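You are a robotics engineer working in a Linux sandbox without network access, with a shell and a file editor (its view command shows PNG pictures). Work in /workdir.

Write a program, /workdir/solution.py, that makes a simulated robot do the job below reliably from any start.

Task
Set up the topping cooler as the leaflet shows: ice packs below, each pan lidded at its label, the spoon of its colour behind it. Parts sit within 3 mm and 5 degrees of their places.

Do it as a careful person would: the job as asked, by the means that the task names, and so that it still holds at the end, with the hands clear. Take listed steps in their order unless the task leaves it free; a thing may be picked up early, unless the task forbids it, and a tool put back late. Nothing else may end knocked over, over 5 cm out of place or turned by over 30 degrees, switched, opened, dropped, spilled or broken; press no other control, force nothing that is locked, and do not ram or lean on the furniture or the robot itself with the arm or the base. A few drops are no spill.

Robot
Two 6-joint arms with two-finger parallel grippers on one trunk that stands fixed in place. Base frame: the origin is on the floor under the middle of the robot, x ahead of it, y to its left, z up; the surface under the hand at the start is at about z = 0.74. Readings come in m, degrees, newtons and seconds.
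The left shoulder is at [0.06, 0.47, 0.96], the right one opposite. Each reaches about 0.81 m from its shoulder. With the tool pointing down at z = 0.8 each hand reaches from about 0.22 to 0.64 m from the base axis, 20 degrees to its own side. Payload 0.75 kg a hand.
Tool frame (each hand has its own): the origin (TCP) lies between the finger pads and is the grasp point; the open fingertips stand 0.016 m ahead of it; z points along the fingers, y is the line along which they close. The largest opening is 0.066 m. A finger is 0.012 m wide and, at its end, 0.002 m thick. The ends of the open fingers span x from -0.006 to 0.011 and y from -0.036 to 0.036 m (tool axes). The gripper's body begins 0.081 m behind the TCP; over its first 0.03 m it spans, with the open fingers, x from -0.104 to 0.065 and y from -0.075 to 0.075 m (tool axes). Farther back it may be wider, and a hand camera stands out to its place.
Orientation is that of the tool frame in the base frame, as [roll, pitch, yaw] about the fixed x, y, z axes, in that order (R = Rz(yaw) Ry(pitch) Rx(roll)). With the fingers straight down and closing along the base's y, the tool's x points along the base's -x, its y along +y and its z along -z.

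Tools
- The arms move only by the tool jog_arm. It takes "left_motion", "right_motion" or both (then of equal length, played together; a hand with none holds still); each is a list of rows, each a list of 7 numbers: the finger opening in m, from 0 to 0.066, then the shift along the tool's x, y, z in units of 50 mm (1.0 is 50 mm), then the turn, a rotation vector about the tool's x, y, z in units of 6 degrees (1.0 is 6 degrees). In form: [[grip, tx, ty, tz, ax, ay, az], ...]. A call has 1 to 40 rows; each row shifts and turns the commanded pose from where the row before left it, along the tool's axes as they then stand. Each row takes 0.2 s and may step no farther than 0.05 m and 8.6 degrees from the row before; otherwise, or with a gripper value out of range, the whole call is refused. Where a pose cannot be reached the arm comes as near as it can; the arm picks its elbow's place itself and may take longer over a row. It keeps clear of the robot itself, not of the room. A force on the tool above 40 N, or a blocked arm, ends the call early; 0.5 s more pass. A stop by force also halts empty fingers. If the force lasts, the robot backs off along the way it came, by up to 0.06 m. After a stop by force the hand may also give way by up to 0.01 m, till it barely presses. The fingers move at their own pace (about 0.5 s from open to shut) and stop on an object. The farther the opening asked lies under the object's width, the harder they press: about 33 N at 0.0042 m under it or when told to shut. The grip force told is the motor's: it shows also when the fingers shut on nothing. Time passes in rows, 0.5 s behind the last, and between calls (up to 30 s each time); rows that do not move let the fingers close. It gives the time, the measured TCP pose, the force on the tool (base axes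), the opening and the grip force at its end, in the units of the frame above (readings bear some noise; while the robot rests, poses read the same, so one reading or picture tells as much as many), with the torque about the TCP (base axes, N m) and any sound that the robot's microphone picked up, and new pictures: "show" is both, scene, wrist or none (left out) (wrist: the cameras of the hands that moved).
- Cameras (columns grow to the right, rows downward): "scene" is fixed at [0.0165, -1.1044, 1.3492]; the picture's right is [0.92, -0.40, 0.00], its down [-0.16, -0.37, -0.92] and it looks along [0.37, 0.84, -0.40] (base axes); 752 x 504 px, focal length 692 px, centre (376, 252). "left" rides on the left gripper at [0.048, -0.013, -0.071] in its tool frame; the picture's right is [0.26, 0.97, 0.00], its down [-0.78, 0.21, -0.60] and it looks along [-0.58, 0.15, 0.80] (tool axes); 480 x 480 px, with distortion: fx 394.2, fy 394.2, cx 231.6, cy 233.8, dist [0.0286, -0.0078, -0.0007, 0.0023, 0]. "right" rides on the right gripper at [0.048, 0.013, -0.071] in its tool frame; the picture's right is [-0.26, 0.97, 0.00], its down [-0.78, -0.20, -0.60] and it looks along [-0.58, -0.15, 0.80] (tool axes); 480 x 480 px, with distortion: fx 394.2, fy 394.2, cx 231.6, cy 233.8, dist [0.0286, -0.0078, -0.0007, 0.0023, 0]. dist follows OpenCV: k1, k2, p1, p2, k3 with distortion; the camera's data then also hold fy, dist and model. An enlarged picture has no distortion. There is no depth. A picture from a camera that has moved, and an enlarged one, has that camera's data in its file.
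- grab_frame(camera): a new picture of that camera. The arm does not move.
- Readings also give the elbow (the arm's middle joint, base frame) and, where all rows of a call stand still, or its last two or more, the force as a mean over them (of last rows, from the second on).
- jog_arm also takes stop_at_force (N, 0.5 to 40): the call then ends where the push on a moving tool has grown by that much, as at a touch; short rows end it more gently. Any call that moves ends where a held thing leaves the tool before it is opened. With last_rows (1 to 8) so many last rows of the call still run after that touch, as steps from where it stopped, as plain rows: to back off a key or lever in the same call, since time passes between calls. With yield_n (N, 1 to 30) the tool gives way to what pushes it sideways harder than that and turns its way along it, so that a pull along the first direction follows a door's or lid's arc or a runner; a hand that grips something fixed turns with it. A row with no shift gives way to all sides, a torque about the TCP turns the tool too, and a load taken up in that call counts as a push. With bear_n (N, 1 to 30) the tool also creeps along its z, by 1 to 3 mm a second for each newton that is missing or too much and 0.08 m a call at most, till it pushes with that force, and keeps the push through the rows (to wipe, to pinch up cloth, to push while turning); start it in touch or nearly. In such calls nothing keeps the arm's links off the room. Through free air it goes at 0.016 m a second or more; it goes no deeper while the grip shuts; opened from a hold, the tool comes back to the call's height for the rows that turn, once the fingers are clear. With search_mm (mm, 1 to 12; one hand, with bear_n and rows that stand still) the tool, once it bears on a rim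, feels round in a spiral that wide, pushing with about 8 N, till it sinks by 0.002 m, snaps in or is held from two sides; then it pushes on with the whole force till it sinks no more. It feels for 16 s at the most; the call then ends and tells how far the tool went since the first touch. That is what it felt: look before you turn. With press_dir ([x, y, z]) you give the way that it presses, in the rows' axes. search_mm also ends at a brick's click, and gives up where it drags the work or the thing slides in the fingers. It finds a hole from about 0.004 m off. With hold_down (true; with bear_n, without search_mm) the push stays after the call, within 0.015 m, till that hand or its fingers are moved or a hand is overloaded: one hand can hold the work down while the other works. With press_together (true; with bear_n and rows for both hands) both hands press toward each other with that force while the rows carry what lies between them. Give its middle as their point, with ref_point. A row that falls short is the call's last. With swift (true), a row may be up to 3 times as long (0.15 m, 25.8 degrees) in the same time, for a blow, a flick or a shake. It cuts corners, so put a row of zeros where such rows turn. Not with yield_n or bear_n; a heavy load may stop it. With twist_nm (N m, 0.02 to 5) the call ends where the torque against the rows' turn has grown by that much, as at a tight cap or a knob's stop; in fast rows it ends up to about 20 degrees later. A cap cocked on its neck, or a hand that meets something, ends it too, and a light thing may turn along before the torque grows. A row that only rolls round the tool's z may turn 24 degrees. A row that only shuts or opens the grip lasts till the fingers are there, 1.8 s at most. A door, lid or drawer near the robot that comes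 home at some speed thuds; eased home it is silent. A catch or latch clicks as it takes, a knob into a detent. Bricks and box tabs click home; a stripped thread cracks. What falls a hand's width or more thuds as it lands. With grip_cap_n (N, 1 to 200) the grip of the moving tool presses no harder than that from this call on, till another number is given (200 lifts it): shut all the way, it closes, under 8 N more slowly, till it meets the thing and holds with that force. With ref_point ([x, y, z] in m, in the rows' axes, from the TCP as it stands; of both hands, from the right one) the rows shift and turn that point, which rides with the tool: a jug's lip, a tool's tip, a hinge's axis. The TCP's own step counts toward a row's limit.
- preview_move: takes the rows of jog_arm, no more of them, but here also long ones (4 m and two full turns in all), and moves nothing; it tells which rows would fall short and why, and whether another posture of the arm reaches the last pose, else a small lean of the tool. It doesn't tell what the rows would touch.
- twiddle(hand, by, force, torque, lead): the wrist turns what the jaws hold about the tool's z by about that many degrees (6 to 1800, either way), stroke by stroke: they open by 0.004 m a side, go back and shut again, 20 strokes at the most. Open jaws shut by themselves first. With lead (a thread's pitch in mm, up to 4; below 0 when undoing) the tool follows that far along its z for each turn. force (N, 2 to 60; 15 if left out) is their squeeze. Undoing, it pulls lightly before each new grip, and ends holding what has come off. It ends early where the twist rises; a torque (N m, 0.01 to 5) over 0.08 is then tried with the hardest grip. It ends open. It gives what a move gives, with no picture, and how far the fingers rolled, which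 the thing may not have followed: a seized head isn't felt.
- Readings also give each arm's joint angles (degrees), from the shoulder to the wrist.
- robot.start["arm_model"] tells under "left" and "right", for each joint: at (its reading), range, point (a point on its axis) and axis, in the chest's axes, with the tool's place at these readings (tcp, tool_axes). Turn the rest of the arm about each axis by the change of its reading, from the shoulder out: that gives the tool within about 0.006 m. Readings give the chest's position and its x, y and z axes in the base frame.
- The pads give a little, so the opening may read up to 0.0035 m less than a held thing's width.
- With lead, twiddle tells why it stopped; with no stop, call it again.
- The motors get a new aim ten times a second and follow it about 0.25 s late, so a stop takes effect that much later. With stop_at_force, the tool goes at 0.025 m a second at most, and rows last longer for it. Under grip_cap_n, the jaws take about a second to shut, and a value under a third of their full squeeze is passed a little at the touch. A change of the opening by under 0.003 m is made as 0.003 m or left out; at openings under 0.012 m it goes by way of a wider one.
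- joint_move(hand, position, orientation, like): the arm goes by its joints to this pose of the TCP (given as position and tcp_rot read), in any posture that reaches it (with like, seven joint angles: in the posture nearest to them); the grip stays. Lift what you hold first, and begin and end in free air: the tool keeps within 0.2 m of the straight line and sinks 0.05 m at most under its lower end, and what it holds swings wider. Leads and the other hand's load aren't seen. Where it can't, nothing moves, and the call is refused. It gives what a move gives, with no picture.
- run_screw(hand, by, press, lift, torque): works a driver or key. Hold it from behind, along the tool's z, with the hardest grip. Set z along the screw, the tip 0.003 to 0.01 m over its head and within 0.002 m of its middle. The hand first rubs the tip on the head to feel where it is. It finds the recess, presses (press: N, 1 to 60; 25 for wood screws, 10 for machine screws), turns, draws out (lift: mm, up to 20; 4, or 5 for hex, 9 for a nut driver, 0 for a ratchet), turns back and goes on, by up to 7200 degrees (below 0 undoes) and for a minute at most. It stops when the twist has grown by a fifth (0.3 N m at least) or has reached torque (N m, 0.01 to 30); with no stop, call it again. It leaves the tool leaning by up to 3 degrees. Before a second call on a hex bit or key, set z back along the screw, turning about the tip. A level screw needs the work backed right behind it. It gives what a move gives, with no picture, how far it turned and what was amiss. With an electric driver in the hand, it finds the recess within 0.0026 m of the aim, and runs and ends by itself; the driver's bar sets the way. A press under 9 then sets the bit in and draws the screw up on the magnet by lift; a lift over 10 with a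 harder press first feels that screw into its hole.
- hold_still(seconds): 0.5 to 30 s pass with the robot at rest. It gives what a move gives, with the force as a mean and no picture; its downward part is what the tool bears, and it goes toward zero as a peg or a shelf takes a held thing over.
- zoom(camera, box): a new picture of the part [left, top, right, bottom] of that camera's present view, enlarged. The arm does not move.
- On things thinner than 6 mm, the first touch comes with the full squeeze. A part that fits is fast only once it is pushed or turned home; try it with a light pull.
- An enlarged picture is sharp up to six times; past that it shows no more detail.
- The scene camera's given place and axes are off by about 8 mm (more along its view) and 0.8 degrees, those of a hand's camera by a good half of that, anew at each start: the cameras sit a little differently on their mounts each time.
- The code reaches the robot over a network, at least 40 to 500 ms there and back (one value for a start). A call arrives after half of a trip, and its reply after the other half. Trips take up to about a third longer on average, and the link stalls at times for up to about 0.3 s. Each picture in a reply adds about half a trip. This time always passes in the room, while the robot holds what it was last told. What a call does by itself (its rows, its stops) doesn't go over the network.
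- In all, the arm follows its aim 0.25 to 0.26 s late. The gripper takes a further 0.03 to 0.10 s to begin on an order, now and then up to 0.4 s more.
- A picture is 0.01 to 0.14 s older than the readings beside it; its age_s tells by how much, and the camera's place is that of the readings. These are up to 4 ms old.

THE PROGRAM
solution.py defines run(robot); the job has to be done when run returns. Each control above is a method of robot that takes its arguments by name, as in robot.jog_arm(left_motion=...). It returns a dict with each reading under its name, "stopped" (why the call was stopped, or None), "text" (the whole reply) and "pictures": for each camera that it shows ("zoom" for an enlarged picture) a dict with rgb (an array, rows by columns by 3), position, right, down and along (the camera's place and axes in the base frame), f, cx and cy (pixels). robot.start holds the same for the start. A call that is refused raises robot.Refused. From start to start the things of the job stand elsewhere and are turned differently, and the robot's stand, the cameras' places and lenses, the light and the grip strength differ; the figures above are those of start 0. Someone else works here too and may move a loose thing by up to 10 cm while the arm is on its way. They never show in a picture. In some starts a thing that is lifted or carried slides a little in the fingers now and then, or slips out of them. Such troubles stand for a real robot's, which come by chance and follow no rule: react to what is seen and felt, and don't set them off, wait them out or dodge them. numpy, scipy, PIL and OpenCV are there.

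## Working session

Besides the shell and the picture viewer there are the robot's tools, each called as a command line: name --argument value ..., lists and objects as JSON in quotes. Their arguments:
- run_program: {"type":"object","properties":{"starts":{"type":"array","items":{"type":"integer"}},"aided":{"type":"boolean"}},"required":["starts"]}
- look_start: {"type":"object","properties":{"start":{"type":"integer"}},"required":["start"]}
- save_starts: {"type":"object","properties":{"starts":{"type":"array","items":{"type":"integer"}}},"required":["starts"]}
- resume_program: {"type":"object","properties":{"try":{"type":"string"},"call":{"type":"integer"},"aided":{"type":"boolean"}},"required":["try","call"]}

Start 0 reads:
time_s: 0.0
left_position: [0.3574, 0.6741, 0.9651]
left_tcp_rot: [-179.1, -1.4, -179.8]
left_contact_force: [0.2, 0.8, -0.1]
left_torque: [0.02, -0.02, -0.01]
left_gripper_width: 0.066
left_finger_force: 0.0
left_joint angles: [-34.4, 4.0, 0.0, 103.5, -0.1, 74.2, -34.2]
left_elbow: [0.1261, 0.515, 1.2552]
right_position: [0.3548, -0.2216, 1.0402]
right_tcp_rot: [-179.3, -0.9, -179.7]
right_contact_force: [0.2, -0.2, 0.3]
right_torque: [0.01, 0.0, 0.0]
right_gripper_width: 0.066
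right_finger_force: 0.1
right_joint angles: [40.1, 5.8, 0.0, 86.6, 0.0, 88.7, 39.7]
right_elbow: [0.129, -0.412, 1.2519]
chest position: [-0.0, 0.0002, 0.9601]
chest axes: [[1.0, 0.0, 0.0], [0.0, 1.0, 0.0], [0.0, 0.0, 1.0]]
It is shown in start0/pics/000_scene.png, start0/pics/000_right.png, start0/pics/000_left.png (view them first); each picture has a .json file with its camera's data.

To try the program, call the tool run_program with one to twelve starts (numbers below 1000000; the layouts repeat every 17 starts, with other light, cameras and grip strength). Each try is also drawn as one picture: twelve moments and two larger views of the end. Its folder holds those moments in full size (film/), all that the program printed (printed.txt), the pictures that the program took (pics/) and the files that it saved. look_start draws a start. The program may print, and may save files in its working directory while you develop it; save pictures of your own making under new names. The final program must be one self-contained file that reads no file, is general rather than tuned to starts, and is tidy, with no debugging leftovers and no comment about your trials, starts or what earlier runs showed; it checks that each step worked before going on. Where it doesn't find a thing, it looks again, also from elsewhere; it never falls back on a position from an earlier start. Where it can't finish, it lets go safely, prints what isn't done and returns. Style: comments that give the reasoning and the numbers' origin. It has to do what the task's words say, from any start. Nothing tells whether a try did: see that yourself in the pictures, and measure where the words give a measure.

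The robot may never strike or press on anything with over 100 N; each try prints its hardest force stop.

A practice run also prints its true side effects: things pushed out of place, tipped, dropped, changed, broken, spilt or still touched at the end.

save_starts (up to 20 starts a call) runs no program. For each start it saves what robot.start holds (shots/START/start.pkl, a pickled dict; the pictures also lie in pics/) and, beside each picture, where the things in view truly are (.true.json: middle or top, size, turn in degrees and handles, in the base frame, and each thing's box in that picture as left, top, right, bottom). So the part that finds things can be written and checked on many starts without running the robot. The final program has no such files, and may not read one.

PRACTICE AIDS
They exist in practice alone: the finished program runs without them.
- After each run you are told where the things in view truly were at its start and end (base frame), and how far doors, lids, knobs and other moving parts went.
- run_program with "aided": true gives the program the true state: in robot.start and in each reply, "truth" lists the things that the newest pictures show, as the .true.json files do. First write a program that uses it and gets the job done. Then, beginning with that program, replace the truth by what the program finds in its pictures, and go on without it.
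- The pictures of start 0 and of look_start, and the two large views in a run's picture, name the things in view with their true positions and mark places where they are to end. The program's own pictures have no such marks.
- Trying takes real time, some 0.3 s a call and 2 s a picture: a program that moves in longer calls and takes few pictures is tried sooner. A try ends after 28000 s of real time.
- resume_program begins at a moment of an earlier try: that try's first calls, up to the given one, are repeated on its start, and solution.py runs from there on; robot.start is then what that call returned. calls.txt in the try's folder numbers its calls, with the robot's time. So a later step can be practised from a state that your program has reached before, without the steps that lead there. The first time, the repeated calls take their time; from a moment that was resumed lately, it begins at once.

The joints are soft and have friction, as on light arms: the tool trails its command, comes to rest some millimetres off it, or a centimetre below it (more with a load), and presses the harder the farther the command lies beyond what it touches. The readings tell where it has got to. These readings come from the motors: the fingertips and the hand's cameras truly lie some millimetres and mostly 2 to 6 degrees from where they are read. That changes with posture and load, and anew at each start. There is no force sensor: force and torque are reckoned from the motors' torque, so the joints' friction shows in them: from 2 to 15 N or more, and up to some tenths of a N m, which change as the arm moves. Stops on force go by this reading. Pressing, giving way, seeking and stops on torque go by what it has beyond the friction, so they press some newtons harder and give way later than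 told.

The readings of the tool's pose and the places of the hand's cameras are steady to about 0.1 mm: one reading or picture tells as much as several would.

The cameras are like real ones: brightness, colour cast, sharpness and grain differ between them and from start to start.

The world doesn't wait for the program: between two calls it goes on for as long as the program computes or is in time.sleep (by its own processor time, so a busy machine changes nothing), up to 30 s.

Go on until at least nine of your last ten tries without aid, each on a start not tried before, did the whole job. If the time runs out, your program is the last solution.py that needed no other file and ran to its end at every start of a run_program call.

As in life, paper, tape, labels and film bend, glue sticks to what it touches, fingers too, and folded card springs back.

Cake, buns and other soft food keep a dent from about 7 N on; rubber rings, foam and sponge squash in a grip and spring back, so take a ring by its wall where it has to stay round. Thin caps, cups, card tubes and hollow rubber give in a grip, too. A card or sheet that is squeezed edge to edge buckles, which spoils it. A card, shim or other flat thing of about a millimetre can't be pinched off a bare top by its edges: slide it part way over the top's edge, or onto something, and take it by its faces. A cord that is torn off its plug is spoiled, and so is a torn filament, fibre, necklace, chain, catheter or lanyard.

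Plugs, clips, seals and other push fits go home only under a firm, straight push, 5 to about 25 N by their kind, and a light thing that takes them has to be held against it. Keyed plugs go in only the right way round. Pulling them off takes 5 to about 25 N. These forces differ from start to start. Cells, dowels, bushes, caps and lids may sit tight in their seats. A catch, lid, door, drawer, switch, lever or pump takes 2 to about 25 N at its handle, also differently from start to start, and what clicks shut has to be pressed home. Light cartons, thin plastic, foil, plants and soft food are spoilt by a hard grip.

```bash
cd /workdir; ls -laR . | head -50; cat start0/pics/*.json
```

```text
.:
total 16
drwxr-xr-x  4 agent agent 4096 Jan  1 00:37 .
drwxr-xr-x 22 root  root  4096 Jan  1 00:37 ..
drwxr-xr-x  2 agent agent 4096 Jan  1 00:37 pics
drwxr-xr-x  3 agent agent 4096 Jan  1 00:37 start0

./pics:
total 8
drwxr-xr-x 2 agent agent 4096 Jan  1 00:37 .
drwxr-xr-x 4 agent agent 4096 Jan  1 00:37 ..

./start0:
total 12
drwxr-xr-x 3 agent agent 4096 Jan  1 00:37 .
drwxr-xr-x 4 agent agent 4096 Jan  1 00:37 ..
drwxr-xr-x 2 agent agent 4096 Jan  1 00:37 pics

./start0/pics:
total 1300
drwxr-xr-x 2 agent agent   4096 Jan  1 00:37 .
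drwxr-xr-x 3 agent agent   4096 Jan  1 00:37 ..
-rw-r--r-- 1 agent agent    275 Jan  1  1970 000_left.json
-rw-r--r-- 1 agent agent 294407 Jan  1  1970 000_left.png
-rw-r--r-- 1 agent agent    278 Jan  1  1970 000_right.json
-rw-r--r-- 1 agent agent 325703 Jan  1  1970 000_right.png
-rw-r--r-- 1 agent agent    197 Jan  1  1970 000_scene.json
-rw-r--r-- 1 agent agent 685521 Jan  1  1970 000_scene.png
{"position": [0.3109, 0.6619, 1.0373], "right": [-0.26, 0.9655, -0.0078], "down": [0.7883, 0.217, 0.5758], "along": [0.5576, 0.1436, -0.8176], "f": 394.2, "cx": 231.6, "cy": 233.8, "fy": 394.2, "dist": [0.0286, -0.0078, -0.0007, 0.0023, 0], "model": "radial", "age_s": 0.045}{"position": [0.307, -0.2089, 1.1107], "right": [0.2498, 0.9682, -0.0147], "down": [0.7854, -0.1936, 0.588], "along": [0.5664, -0.1584, -0.8087], "f": 394.2, "cx": 231.6, "cy": 233.8, "fy": 394.2, "dist": [0.0286, -0.0078, -0.0007, 0.0023, 0], "model": "radial", "age_s": 0.033}{"position": [0.0165, -1.1044, 1.3492], "right": [0.9173, -0.3982, 0.0], "down": [-0.1589, -0.366, -0.9169], "along": [0.3652, 0.8411, -0.399], "f": 692.4, "cx": 376.0, "cy": 252.0, "age_s": 0.028}
```

View /workdir/start0/pics/000_scene.png

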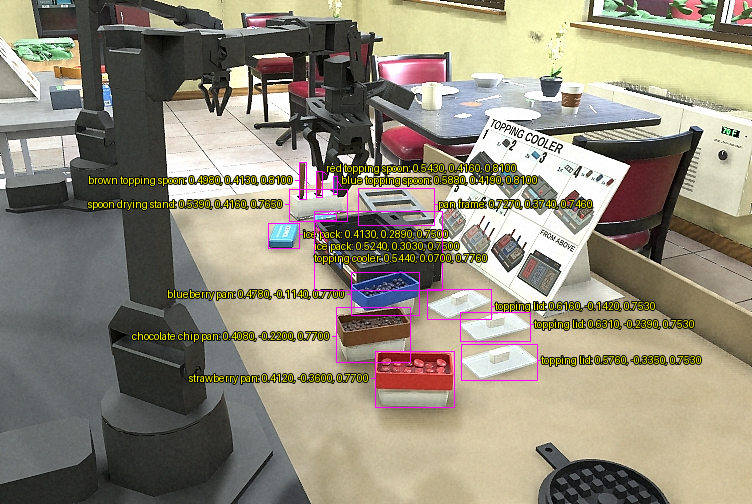

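View /workdir/start0/pics/000_right.png

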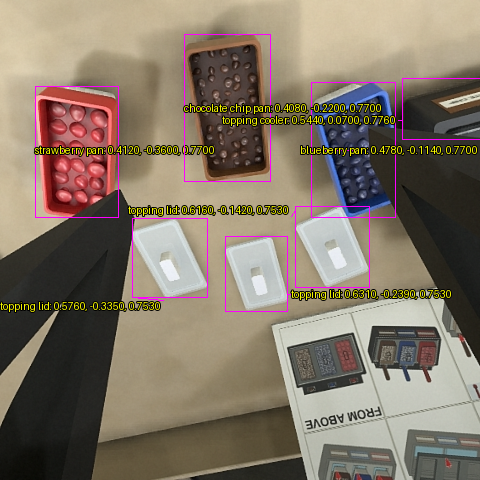

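View /workdir/start0/pics/000_left.png

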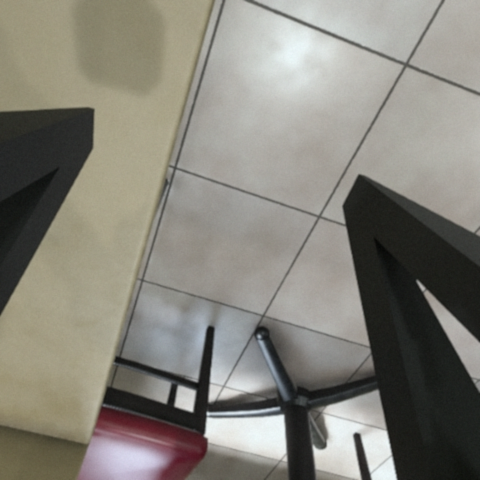

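save_starts --starts '[0,1,2,3,4,5,6,7,8,9,10,11,12,13,14,15,16]'

```text
shots/0: start.pkl, pics/000_scene.true.json, pics/000_right.true.json, pics/000_left.true.json
shots/1: start.pkl, pics/000_scene.true.json, pics/000_right.true.json, pics/000_left.true.json
shots/2: start.pkl, pics/000_scene.true.json, pics/000_right.true.json, pics/000_left.true.json
shots/3: start.pkl, pics/000_scene.true.json, pics/000_right.true.json, pics/000_left.true.json
shots/4: start.pkl, pics/000_scene.true.json, pics/000_right.true.json, pics/000_left.true.json
shots/5: start.pkl, pics/000_scene.true.json, pics/000_right.true.json, pics/000_left.true.json
shots/6: start.pkl, pics/000_scene.true.json, pics/000_right.true.json, pics/000_left.true.json
shots/7: start.pkl, pics/000_scene.true.json, pics/000_right.true.json, pics/000_left.true.json
shots/8: start.pkl, pics/000_scene.true.json, pics/000_right.true.json, pics/000_left.true.json
shots/9: start.pkl, pics/000_scene.true.json, pics/000_right.true.json, pics/000_left.true.json
shots/10: start.pkl, pics/000_scene.true.json, pics/000_right.true.json, pics/000_left.true.json
shots/11: start.pkl, pics/000_scene.true.json, pics/000_right.true.json, pics/000_left.true.json
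shots/12: start.pkl, pics/000_scene.true.json, pics/000_right.true.json, pics/000_left.true.json
shots/13: start.pkl, pics/000_scene.true.json, pics/000_right.true.json, pics/000_left.true.json
shots/14: start.pkl, pics/000_scene.true.json, pics/000_right.true.json, pics/000_left.true.json
shots/15: start.pkl, pics/000_scene.true.json, pics/000_right.true.json, pics/000_left.true.json
shots/16: start.pkl, pics/000_scene.true.json, pics/000_right.true.json, pics/000_left.true.json
```

```bash
cd /workdir; nproc; free -g; python3 -V; python3 -c "import numpy, scipy, cv2, PIL; print(numpy.__version__, scipy.__version__, cv2.__version__, PIL.__version__)"; pip list 2>/dev/null
```

```text
2
               total        used        free      shared  buff/cache   available
Mem:               3           0           3           0           0           3
Swap:              0           0           0
Python 3.13.15
2.3.5 1.16.1 4.12.0 12.3.0
```

```bash
cd /workdir; ls -R shots/0; cat shots/0/pics/000_scene.true.json; echo; python3 -c "
import pickle
s=pickle.load(open('shots/0/start.pkl','rb'))
for k,v in s.items():
    if k=='pictures':
        for c,p in v.items():
            print(c,{a:(b if a!='rgb' else b.shape) for a,b in p.items()})
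    else: print(k,':',v)
"
```

```text
shots/0:
pics
start.pkl

shots/0/pics:
000_left.json
000_left.png
000_left.true.json
000_right.json
000_right.png
000_right.true.json
000_scene.json
000_scene.png
000_scene.true.json
{"time_s": 0.0, "things": [{"name": "ice pack", "centre": [0.413, 0.289, 0.75], "size": [0.105, 0.054, 0.02], "yaw": -115.0, "tilt": 0, "foot_top_z": [0.74, 0.76], "box": [268, 223, 299, 248]}, {"name": "ice pack", "centre": [0.524, 0.303, 0.75], "size": [0.105, 0.054, 0.02], "yaw": -101.0, "tilt": 0, "foot_top_z": [0.74, 0.76], "box": [314, 214, 336, 220]}, {"name": "pan frame", "centre": [0.727, 0.374, 0.746], "size": [0.24, 0.13, 0.012], "yaw": -99.0, "tilt": 0, "foot_top_z": [0.74, 0.752], "box": [358, 188, 434, 225]}, {"name": "strawberry pan", "centre": [0.412, -0.36, 0.77], "size": [0.058, 0.11, 0.06], "yaw": -116.0, "tilt": 0, "foot_top_z": [0.74, 0.8], "box": [375, 351, 454, 407]}, {"name": "topping lid", "centre": [0.616, -0.142, 0.753], "size": [0.058, 0.11, 0.026], "yaw": -77.0, "tilt": 0, "foot_top_z": [0.74, 0.766], "box": [427, 289, 491, 319]}, {"name": "red topping spoon", "centre": [0.543, 0.416, 0.81], "size": [0.026, 0.01, 0.13], "yaw": -86.0, "tilt": 5, "foot_top_z": [0.745, 0.875], "box": [316, 171, 322, 197]}, {"name": "blueberry pan", "centre": [0.478, -0.114, 0.77], "size": [0.058, 0.11, 0.06], "yaw": -81.0, "tilt": 0, "foot_top_z": [0.74, 0.8], "box": [351, 272, 419, 315]}, {"name": "topping lid", "centre": [0.631, -0.239, 0.753], "size": [0.058, 0.11, 0.026], "yaw": -89.0, "tilt": 0, "foot_top_z": [0.74, 0.766], "box": [460, 312, 530, 341]}, {"name": "blue topping spoon", "centre": [0.588, 0.419, 0.81], "size": [0.026, 0.01, 0.13], "yaw": -86.0, "tilt": 5, "foot_top_z": [0.745, 0.875], "box": [333, 176, 337, 194]}, {"name": "chocolate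 chip pan", "centre": [0.408, -0.22, 0.77], "size": [0.058, 0.11, 0.06], "yaw": -97.0, "tilt": 0, "foot_top_z": [0.74, 0.8], "box": [336, 307, 410, 362]}, {"name": "topping lid", "centre": [0.576, -0.335, 0.753], "size": [0.058, 0.11, 0.026], "yaw": -87.0, "tilt": 0, "foot_top_z": [0.74, 0.766], "box": [461, 344, 537, 380]}, {"name": "brown topping spoon", "centre": [0.498, 0.413, 0.81], "size": [0.026, 0.01, 0.13], "yaw": -86.0, "tilt": 5, "foot_top_z": [0.745, 0.875], "box": [299, 162, 306, 199]}, {"name": "spoon drying stand", "centre": [0.539, 0.416, 0.765], "size": [0.056, 0.13, 0.05], "yaw": -86.0, "tilt": 0, "foot_top_z": [0.74, 0.79], "box": [289, 189, 347, 221]}, {"name": "topping cooler", "centre": [0.544, 0.07, 0.776], "size": [0.262, 0.18, 0.072], "yaw": -90.0, "tilt": 0, "foot_top_z": [0.74, 0.812], "box": [314, 211, 442, 290]}]}
stopped : None
text : time_s: 0.0
left_position: [0.3574, 0.6741, 0.9651]
left_tcp_rot: [-179.1, -1.4, -179.8]
left_contact_force: [0.2, 0.8, -0.1]
left_torque: [0.02, -0.02, -0.01]
left_gripper_width: 0.066
left_finger_force: 0.0
left_joint angles: [-34.4, 4.0, 0.0, 103.5, -0.1, 74.2, -34.2]
left_elbow: [0.1261, 0.515, 1.2552]
right_position: [0.3548, -0.2216, 1.0402]
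right_tcp_rot: [-179.3, -0.9, -179.7]
right_contact_force: [0.2, -0.2, 0.3]
right_torque: [0.01, 0.0, 0.0]
right_gripper_width: 0.066
right_finger_force: 0.1
right_joint angles: [40.1, 5.8, 0.0, 86.6, 0.0, 88.7, 39.7]
right_elbow: [0.129, -0.412, 1.2519]
chest position: [-0.0, 0.0002, 0.9601]
chest axes: [[1.0, 0.0, 0.0], [0.0, 1.0, 0.0], [0.0, 0.0, 1.0]]
time_s : 0.0
left_position : [0.3574, 0.6741, 0.9651]
left_tcp_rot : [-179.1, -1.4, -179.8]
left_contact_force : [0.2, 0.8, -0.1]
left_torque : [0.02, -0.02, -0.01]
left_gripper_width : 0.066
left_finger_force : 0.0
left_joint angles : [-34.4, 4.0, 0.0, 103.5, -0.1, 74.2, -34.2]
left_elbow : [0.1261, 0.515, 1.2552]
right_position : [0.3548, -0.2216, 1.0402]
right_tcp_rot : [-179.3, -0.9, -179.7]
right_contact_force : [0.2, -0.2, 0.3]
right_torque : [0.01, 0.0, 0.0]
right_gripper_width : 0.066
right_finger_force : 0.1
right_joint angles : [40.1, 5.8, 0.0, 86.6, 0.0, 88.7, 39.7]
right_elbow : [0.129, -0.412, 1.2519]
chest position : [-0.0, 0.0002, 0.9601]
chest axes : [[1.0, 0.0, 0.0], [0.0, 1.0, 0.0], [0.0, 0.0, 1.0]]
scene {'position': array([ 0.0165, -1.1044,  1.3492]), 'right': array([ 0.9173, -0.3982,  0.    ]), 'down': array([-0.1589, -0.366 , -0.9169]), 'along': array([ 0.3652,  0.8411, -0.399 ]), 'f': 692.4, 'cx': 376.0, 'cy': 252.0, 'age_s': 0.028, 'rgb': (504, 752, 3)}
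right {'position': array([ 0.307 , -0.2089,  1.1107]), 'right': array([ 0.2498,  0.9682, -0.0147]), 'down': array([ 0.7854, -0.1936,  0.588 ]), 'along': array([ 0.5664, -0.1584, -0.8087]), 'f': 394.2, 'cx': 231.6, 'cy': 233.8, 'fy': 394.2, 'dist': array([ 0.0286, -0.0078, -0.0007,  0.0023,  0.    ]), 'model': 'radial', 'age_s': 0.033, 'rgb': (480, 480, 3)}
left {'position': array([0.3109, 0.6619, 1.0373]), 'right': array([-0.26  ,  0.9655, -0.0078]), 'down': array([0.7883, 0.217 , 0.5758]), 'along': array([ 0.5576,  0.1436, -0.8176]), 'f': 394.2, 'cx': 231.6, 'cy': 233.8, 'fy': 394.2, 'dist': array([ 0.0286, -0.0078, -0.0007,  0.0023,  0.    ]), 'model': 'radial', 'age_s': 0.045, 'rgb': (480, 480, 3)}
arm_model : {'left': {'at': [-34.44, 4.01, 0.0, 103.49, -0.08, 74.16, -34.25], 'range': [[-175.0, 175.0], [-104.0, 70.0], [0.0, 0.0], [2.0, 178.0], [-175.0, 175.0], [-105.0, 126.0], [-175.0, 175.0]], 'point': [[0.06, 0.47, -0.0481], [0.06, 0.47, 0.0], [0.06, 0.47, 0.0], [0.1263, 0.5155, 0.2951], [0.2836, 0.6233, 0.235], [0.3623, 0.6773, 0.2049], [0.3597, 0.6757, 0.1002]], 'axis': [[0.0, 0.0, -1.0], [-0.5656, 0.8247, 0.0], [0.0, 0.0, 0.0], [-0.5656, 0.8247, 0.0], [-0.7865, -0.5394, 0.3007], [-0.5652, 0.8249, 0.0013], [0.0247, 0.0153, 0.9996]], 'slides': [False, False, False, False, False, False, False], 'tcp': [0.3574, 0.6742, 0.0052], 'tool_axes': [[-0.9997, -0.0036, 0.024], [-0.004, 0.9999, -0.0152], [-0.0239, -0.0153, -0.9996]]}, 'right': {'at': [40.14, 5.82, 0.0, 86.62, 0.03, 88.73, 39.75], 'range': [[-175.0, 175.0], [-104.0, 70.0], [0.0, 0.0], [2.0, 178.0], [-175.0, 175.0], [-105.0, 126.0], [-175.0, 175.0]], 'point': [[0.06, -0.47, -0.0481], [0.06, -0.47, 0.0], [0.06, -0.47, 0.0], [0.1285, -0.4122, 0.2924], [0.2813, -0.2834, 0.2839], [0.3577, -0.219, 0.2797], [0.356, -0.2203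, 0.1749]], 'axis': [[0.0, 0.0, 1.0], [-0.6447, 0.7644, 0.0], [0.0, 0.0, 0.0], [-0.6447, 0.7644, 0.0], [0.7637, 0.6441, -0.0425], [-0.6447, 0.7644, 0.0004], [-0.0158, -0.0128, -0.9998]], 'slides': [False, False, False, False, False, False, False], 'tcp': [0.3546, -0.2215, 0.08], 'tool_axes': [[-0.9999, -0.006, 0.0151], [-0.0062, 0.9999, -0.0127], [-0.015, -0.0128, -0.9998]]}}
```

```bash
cd /workdir; mkdir -p dev; cat > dev/mont.py <<'E'
import sys
from PIL import Image
def mont(files,out,cols,scale=1.0):
    ims=[Image.open(f).convert('RGB') for f in files]
    w=int(max(i.width for i in ims)*scale);h=int(max(i.height for i in ims)*scale)
    rows=(len(ims)+cols-1)//cols
    M=Image.new('RGB',(w*cols,h*rows))
    for k,i in enumerate(ims):
        M.paste(i.resize((int(i.width*scale),int(i.height*scale)),Image.LANCZOS),((k%cols)*w,(k//cols)*h))
    M.save(out)
if __name__=='__main__':
    mont(sys.argv[4:],sys.argv[1],int(sys.argv[2]),float(sys.argv[3]))
E
python3 dev/mont.py dev/m1.png 2 1 shots/{1,2,3,4,5,6}/pics/000_scene.png
python3 dev/mont.py dev/m2.png 2 1 shots/{7,8,9,10,11,12}/pics/000_scene.png
python3 dev/mont.py dev/m3.png 2 1 shots/{13,14,15,16,0}/pics/000_scene.png
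python3 - <<'E'
import json,pickle
for s in range(17):
    st=pickle.load(open(f'shots/{s}/start.pkl','rb'))
    print('---',s, st['left_position'],st['right_position'],st['chest position'], st['pictures']['scene']['position'],st['pictures']['scene']['f'], st['arm_model']['left']['point'][1])
    seen={}
    for c in ['scene','left','right']:
        for t in json.load(open(f'shots/{s}/pics/000_{c}.true.json'))['things']:
            seen[(t['name'],tuple(t['centre']))]=t
    for k in sorted(seen): t=seen[k]; print('  ',t['name'],t['centre'],t['size'],t['yaw'],t['tilt'])
    if s>3: break
E
```

```text
--- 0 [0.3574, 0.6741, 0.9651] [0.3548, -0.2216, 1.0402] [-0.0, 0.0002, 0.9601] [ 0.0165 -1.1044  1.3492] 692.4 [0.06, 0.47, 0.0]
   blue topping spoon [0.588, 0.419, 0.81] [0.026, 0.01, 0.13] -86.0 5
   blueberry pan [0.478, -0.114, 0.77] [0.058, 0.11, 0.06] -81.0 0
   brown topping spoon [0.498, 0.413, 0.81] [0.026, 0.01, 0.13] -86.0 5
   chocolate chip pan [0.408, -0.22, 0.77] [0.058, 0.11, 0.06] -97.0 0
   ice pack [0.413, 0.289, 0.75] [0.105, 0.054, 0.02] -115.0 0
   ice pack [0.524, 0.303, 0.75] [0.105, 0.054, 0.02] -101.0 0
   pan frame [0.727, 0.374, 0.746] [0.24, 0.13, 0.012] -99.0 0
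   red topping spoon [0.543, 0.416, 0.81] [0.026, 0.01, 0.13] -86.0 5
   spoon drying stand [0.539, 0.416, 0.765] [0.056, 0.13, 0.05] -86.0 0
   strawberry pan [0.412, -0.36, 0.77] [0.058, 0.11, 0.06] -116.0 0
   topping cooler [0.544, 0.07, 0.776] [0.262, 0.18, 0.072] -90.0 0
   topping lid [0.576, -0.335, 0.753] [0.058, 0.11, 0.026] -87.0 0
   topping lid [0.616, -0.142, 0.753] [0.058, 0.11, 0.026] -77.0 0
   topping lid [0.631, -0.239, 0.753] [0.058, 0.11, 0.026] -89.0 0
--- 1 [0.3513, 0.0293, 0.9982] [0.3328, -0.3534, 1.0735] [-0.0001, 0.0, 0.96] [ 0.2492 -1.0203  1.1708] 692.4 [0.06, 0.47, 0.0]
   blue topping spoon [0.501, 0.313, 0.81] [0.026, 0.01, 0.13] -104.0 5
   blueberry pan [0.5, -0.212, 0.77] [0.058, 0.11, 0.06] -92.0 0
   brown topping spoon [0.414, 0.335, 0.81] [0.026, 0.01, 0.13] -104.0 5
   chocolate chip pan [0.477, -0.319, 0.77] [0.058, 0.11, 0.06] -89.0 0
   ice pack [0.362, 0.096, 0.75] [0.105, 0.054, 0.02] 37.0 0
   ice pack [0.483, 0.197, 0.75] [0.105, 0.054, 0.02] -103.0 0
   pan frame [0.763, 0.309, 0.746] [0.24, 0.13, 0.012] 44.0 0
   red topping spoon [0.458, 0.324, 0.81] [0.026, 0.01, 0.13] -104.0 5
   spoon drying stand [0.453, 0.325, 0.765] [0.056, 0.13, 0.05] -104.0 0
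   strawberry pan [0.473, -0.423, 0.77] [0.058, 0.11, 0.06] -73.0 0
   topping cooler [0.544, -0.03, 0.776] [0.262, 0.18, 0.072] -90.0 0
   topping lid [0.633, -0.228, 0.753] [0.058, 0.11, 0.026] -88.0 0
   topping lid [0.641, -0.336, 0.753] [0.058, 0.11, 0.026] -92.0 0
   topping lid [0.751, -0.422, 0.753] [0.058, 0.11, 0.026] -89.0 0
--- 2 [0.3432, 0.0819, 0.9719] [0.3811, -0.2458, 1.0671] [-0.0, 0.0, 0.9601] [ 0.0737 -0.8815  1.1908] 692.4 [0.06, 0.47, 0.0]
   blue topping spoon [0.458, 0.443, 0.81] [0.026, 0.01, 0.13] -86.0 5
   blueberry pan [0.379, -0.051, 0.77] [0.058, 0.11, 0.06] -88.0 0
   brown topping spoon [0.368, 0.436, 0.81] [0.026, 0.01, 0.13] -86.0 5
   chocolate chip pan [0.406, -0.177, 0.77] [0.058, 0.11, 0.06] -117.0 0
   ice pack [0.425, 0.281, 0.75] [0.105, 0.054, 0.02] -107.0 0
   ice pack [0.537, 0.322, 0.75] [0.105, 0.054, 0.02] -119.0 0
   pan frame [0.772, 0.393, 0.746] [0.24, 0.13, 0.012] -6.0 0
   red topping spoon [0.413, 0.44, 0.81] [0.026, 0.01, 0.13] -86.0 5
   spoon drying stand [0.409, 0.439, 0.765] [0.056, 0.13, 0.05] -86.0 0
   strawberry pan [0.51, -0.355, 0.77] [0.058, 0.11, 0.06] -89.0 0
   topping cooler [0.544, 0.07, 0.776] [0.262, 0.18, 0.072] -90.0 0
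   topping lid [0.582, -0.131, 0.753] [0.058, 0.11, 0.026] -116.0 0
   topping lid [0.652, -0.35, 0.753] [0.058, 0.11, 0.026] -118.0 0
   topping lid [0.716, -0.238, 0.753] [0.058, 0.11, 0.026] -88.0 0
--- 3 [0.2805, 0.0721, 1.0594] [0.3432, -0.2379, 1.0596] [0.0, 0.0001, 0.96] [ 0.334  -0.8432  1.3207] 639.8 [0.06, 0.47, 0.0]
   blue topping spoon [0.546, 0.418, 0.81] [0.026, 0.01, 0.13] -124.0 5
   blueberry pan [0.528, -0.13, 0.77] [0.058, 0.11, 0.06] -84.0 0
   brown topping spoon [0.472, 0.469, 0.81] [0.026, 0.01, 0.13] -124.0 5
   chocolate chip pan [0.555, -0.227, 0.77] [0.058, 0.11, 0.06] -96.0 0
   ice pack [0.485, 0.28, 0.75] [0.105, 0.054, 0.02] -107.0 0
   ice pack [0.606, 0.285, 0.75] [0.105, 0.054, 0.02] -109.0 0
   pan frame [0.778, 0.402, 0.746] [0.24, 0.13, 0.012] 83.0 0
   red topping spoon [0.509, 0.443, 0.81] [0.026, 0.01, 0.13] -124.0 5
   strawberry pan [0.487, -0.325, 0.77] [0.058, 0.11, 0.06] -109.0 0
   topping cooler [0.594, 0.07, 0.776] [0.262, 0.18, 0.072] -90.0 0
   topping lid [0.665, -0.133, 0.753] [0.058, 0.11, 0.026] -77.0 0
   topping lid [0.69, -0.227, 0.753] [0.058, 0.11, 0.026] -90.0 0
   topping lid [0.764, -0.345, 0.753] [0.058, 0.11, 0.026] -95.0 0
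--- 4 [0.3392, 0.0971, 0.9718] [0.3134, -0.1642, 1.0448] [-0.0001, 0.0, 0.9601] [ 0.1922 -0.8644  1.1931] 692.4 [0.06, 0.47, 0.0]
   blue topping spoon [0.473, 0.467, 0.81] [0.026, 0.01, 0.13] -103.0 5
   blueberry pan [0.376, -0.073, 0.77] [0.058, 0.11, 0.06] -112.0 0
   brown topping spoon [0.385, 0.488, 0.81] [0.026, 0.01, 0.13] -103.0 5
   chocolate chip pan [0.512, -0.144, 0.77] [0.058, 0.11, 0.06] -92.0 0
   ice pack [0.35, 0.244, 0.75] [0.105, 0.054, 0.02] -14.0 0
   ice pack [0.54, 0.345, 0.75] [0.105, 0.054, 0.02] -68.0 0
   pan frame [0.717, 0.484, 0.746] [0.24, 0.13, 0.012] 98.0 0
   red topping spoon [0.429, 0.478, 0.81] [0.026, 0.01, 0.13] -103.0 5
   spoon drying stand [0.425, 0.479, 0.765] [0.056, 0.13, 0.05] -103.0 0
   strawberry pan [0.471, -0.262, 0.77] [0.058, 0.11, 0.06] -87.0 0
   topping cooler [0.544, 0.12, 0.776] [0.262, 0.18, 0.072] -90.0 0
   topping lid [0.64, -0.176, 0.753] [0.058, 0.11, 0.026] -87.0 0
   topping lid [0.64, -0.085, 0.753] [0.058, 0.11, 0.026] -90.0 0
   topping lid [0.7, -0.295, 0.753] [0.058, 0.11, 0.026] -56.0 0
```

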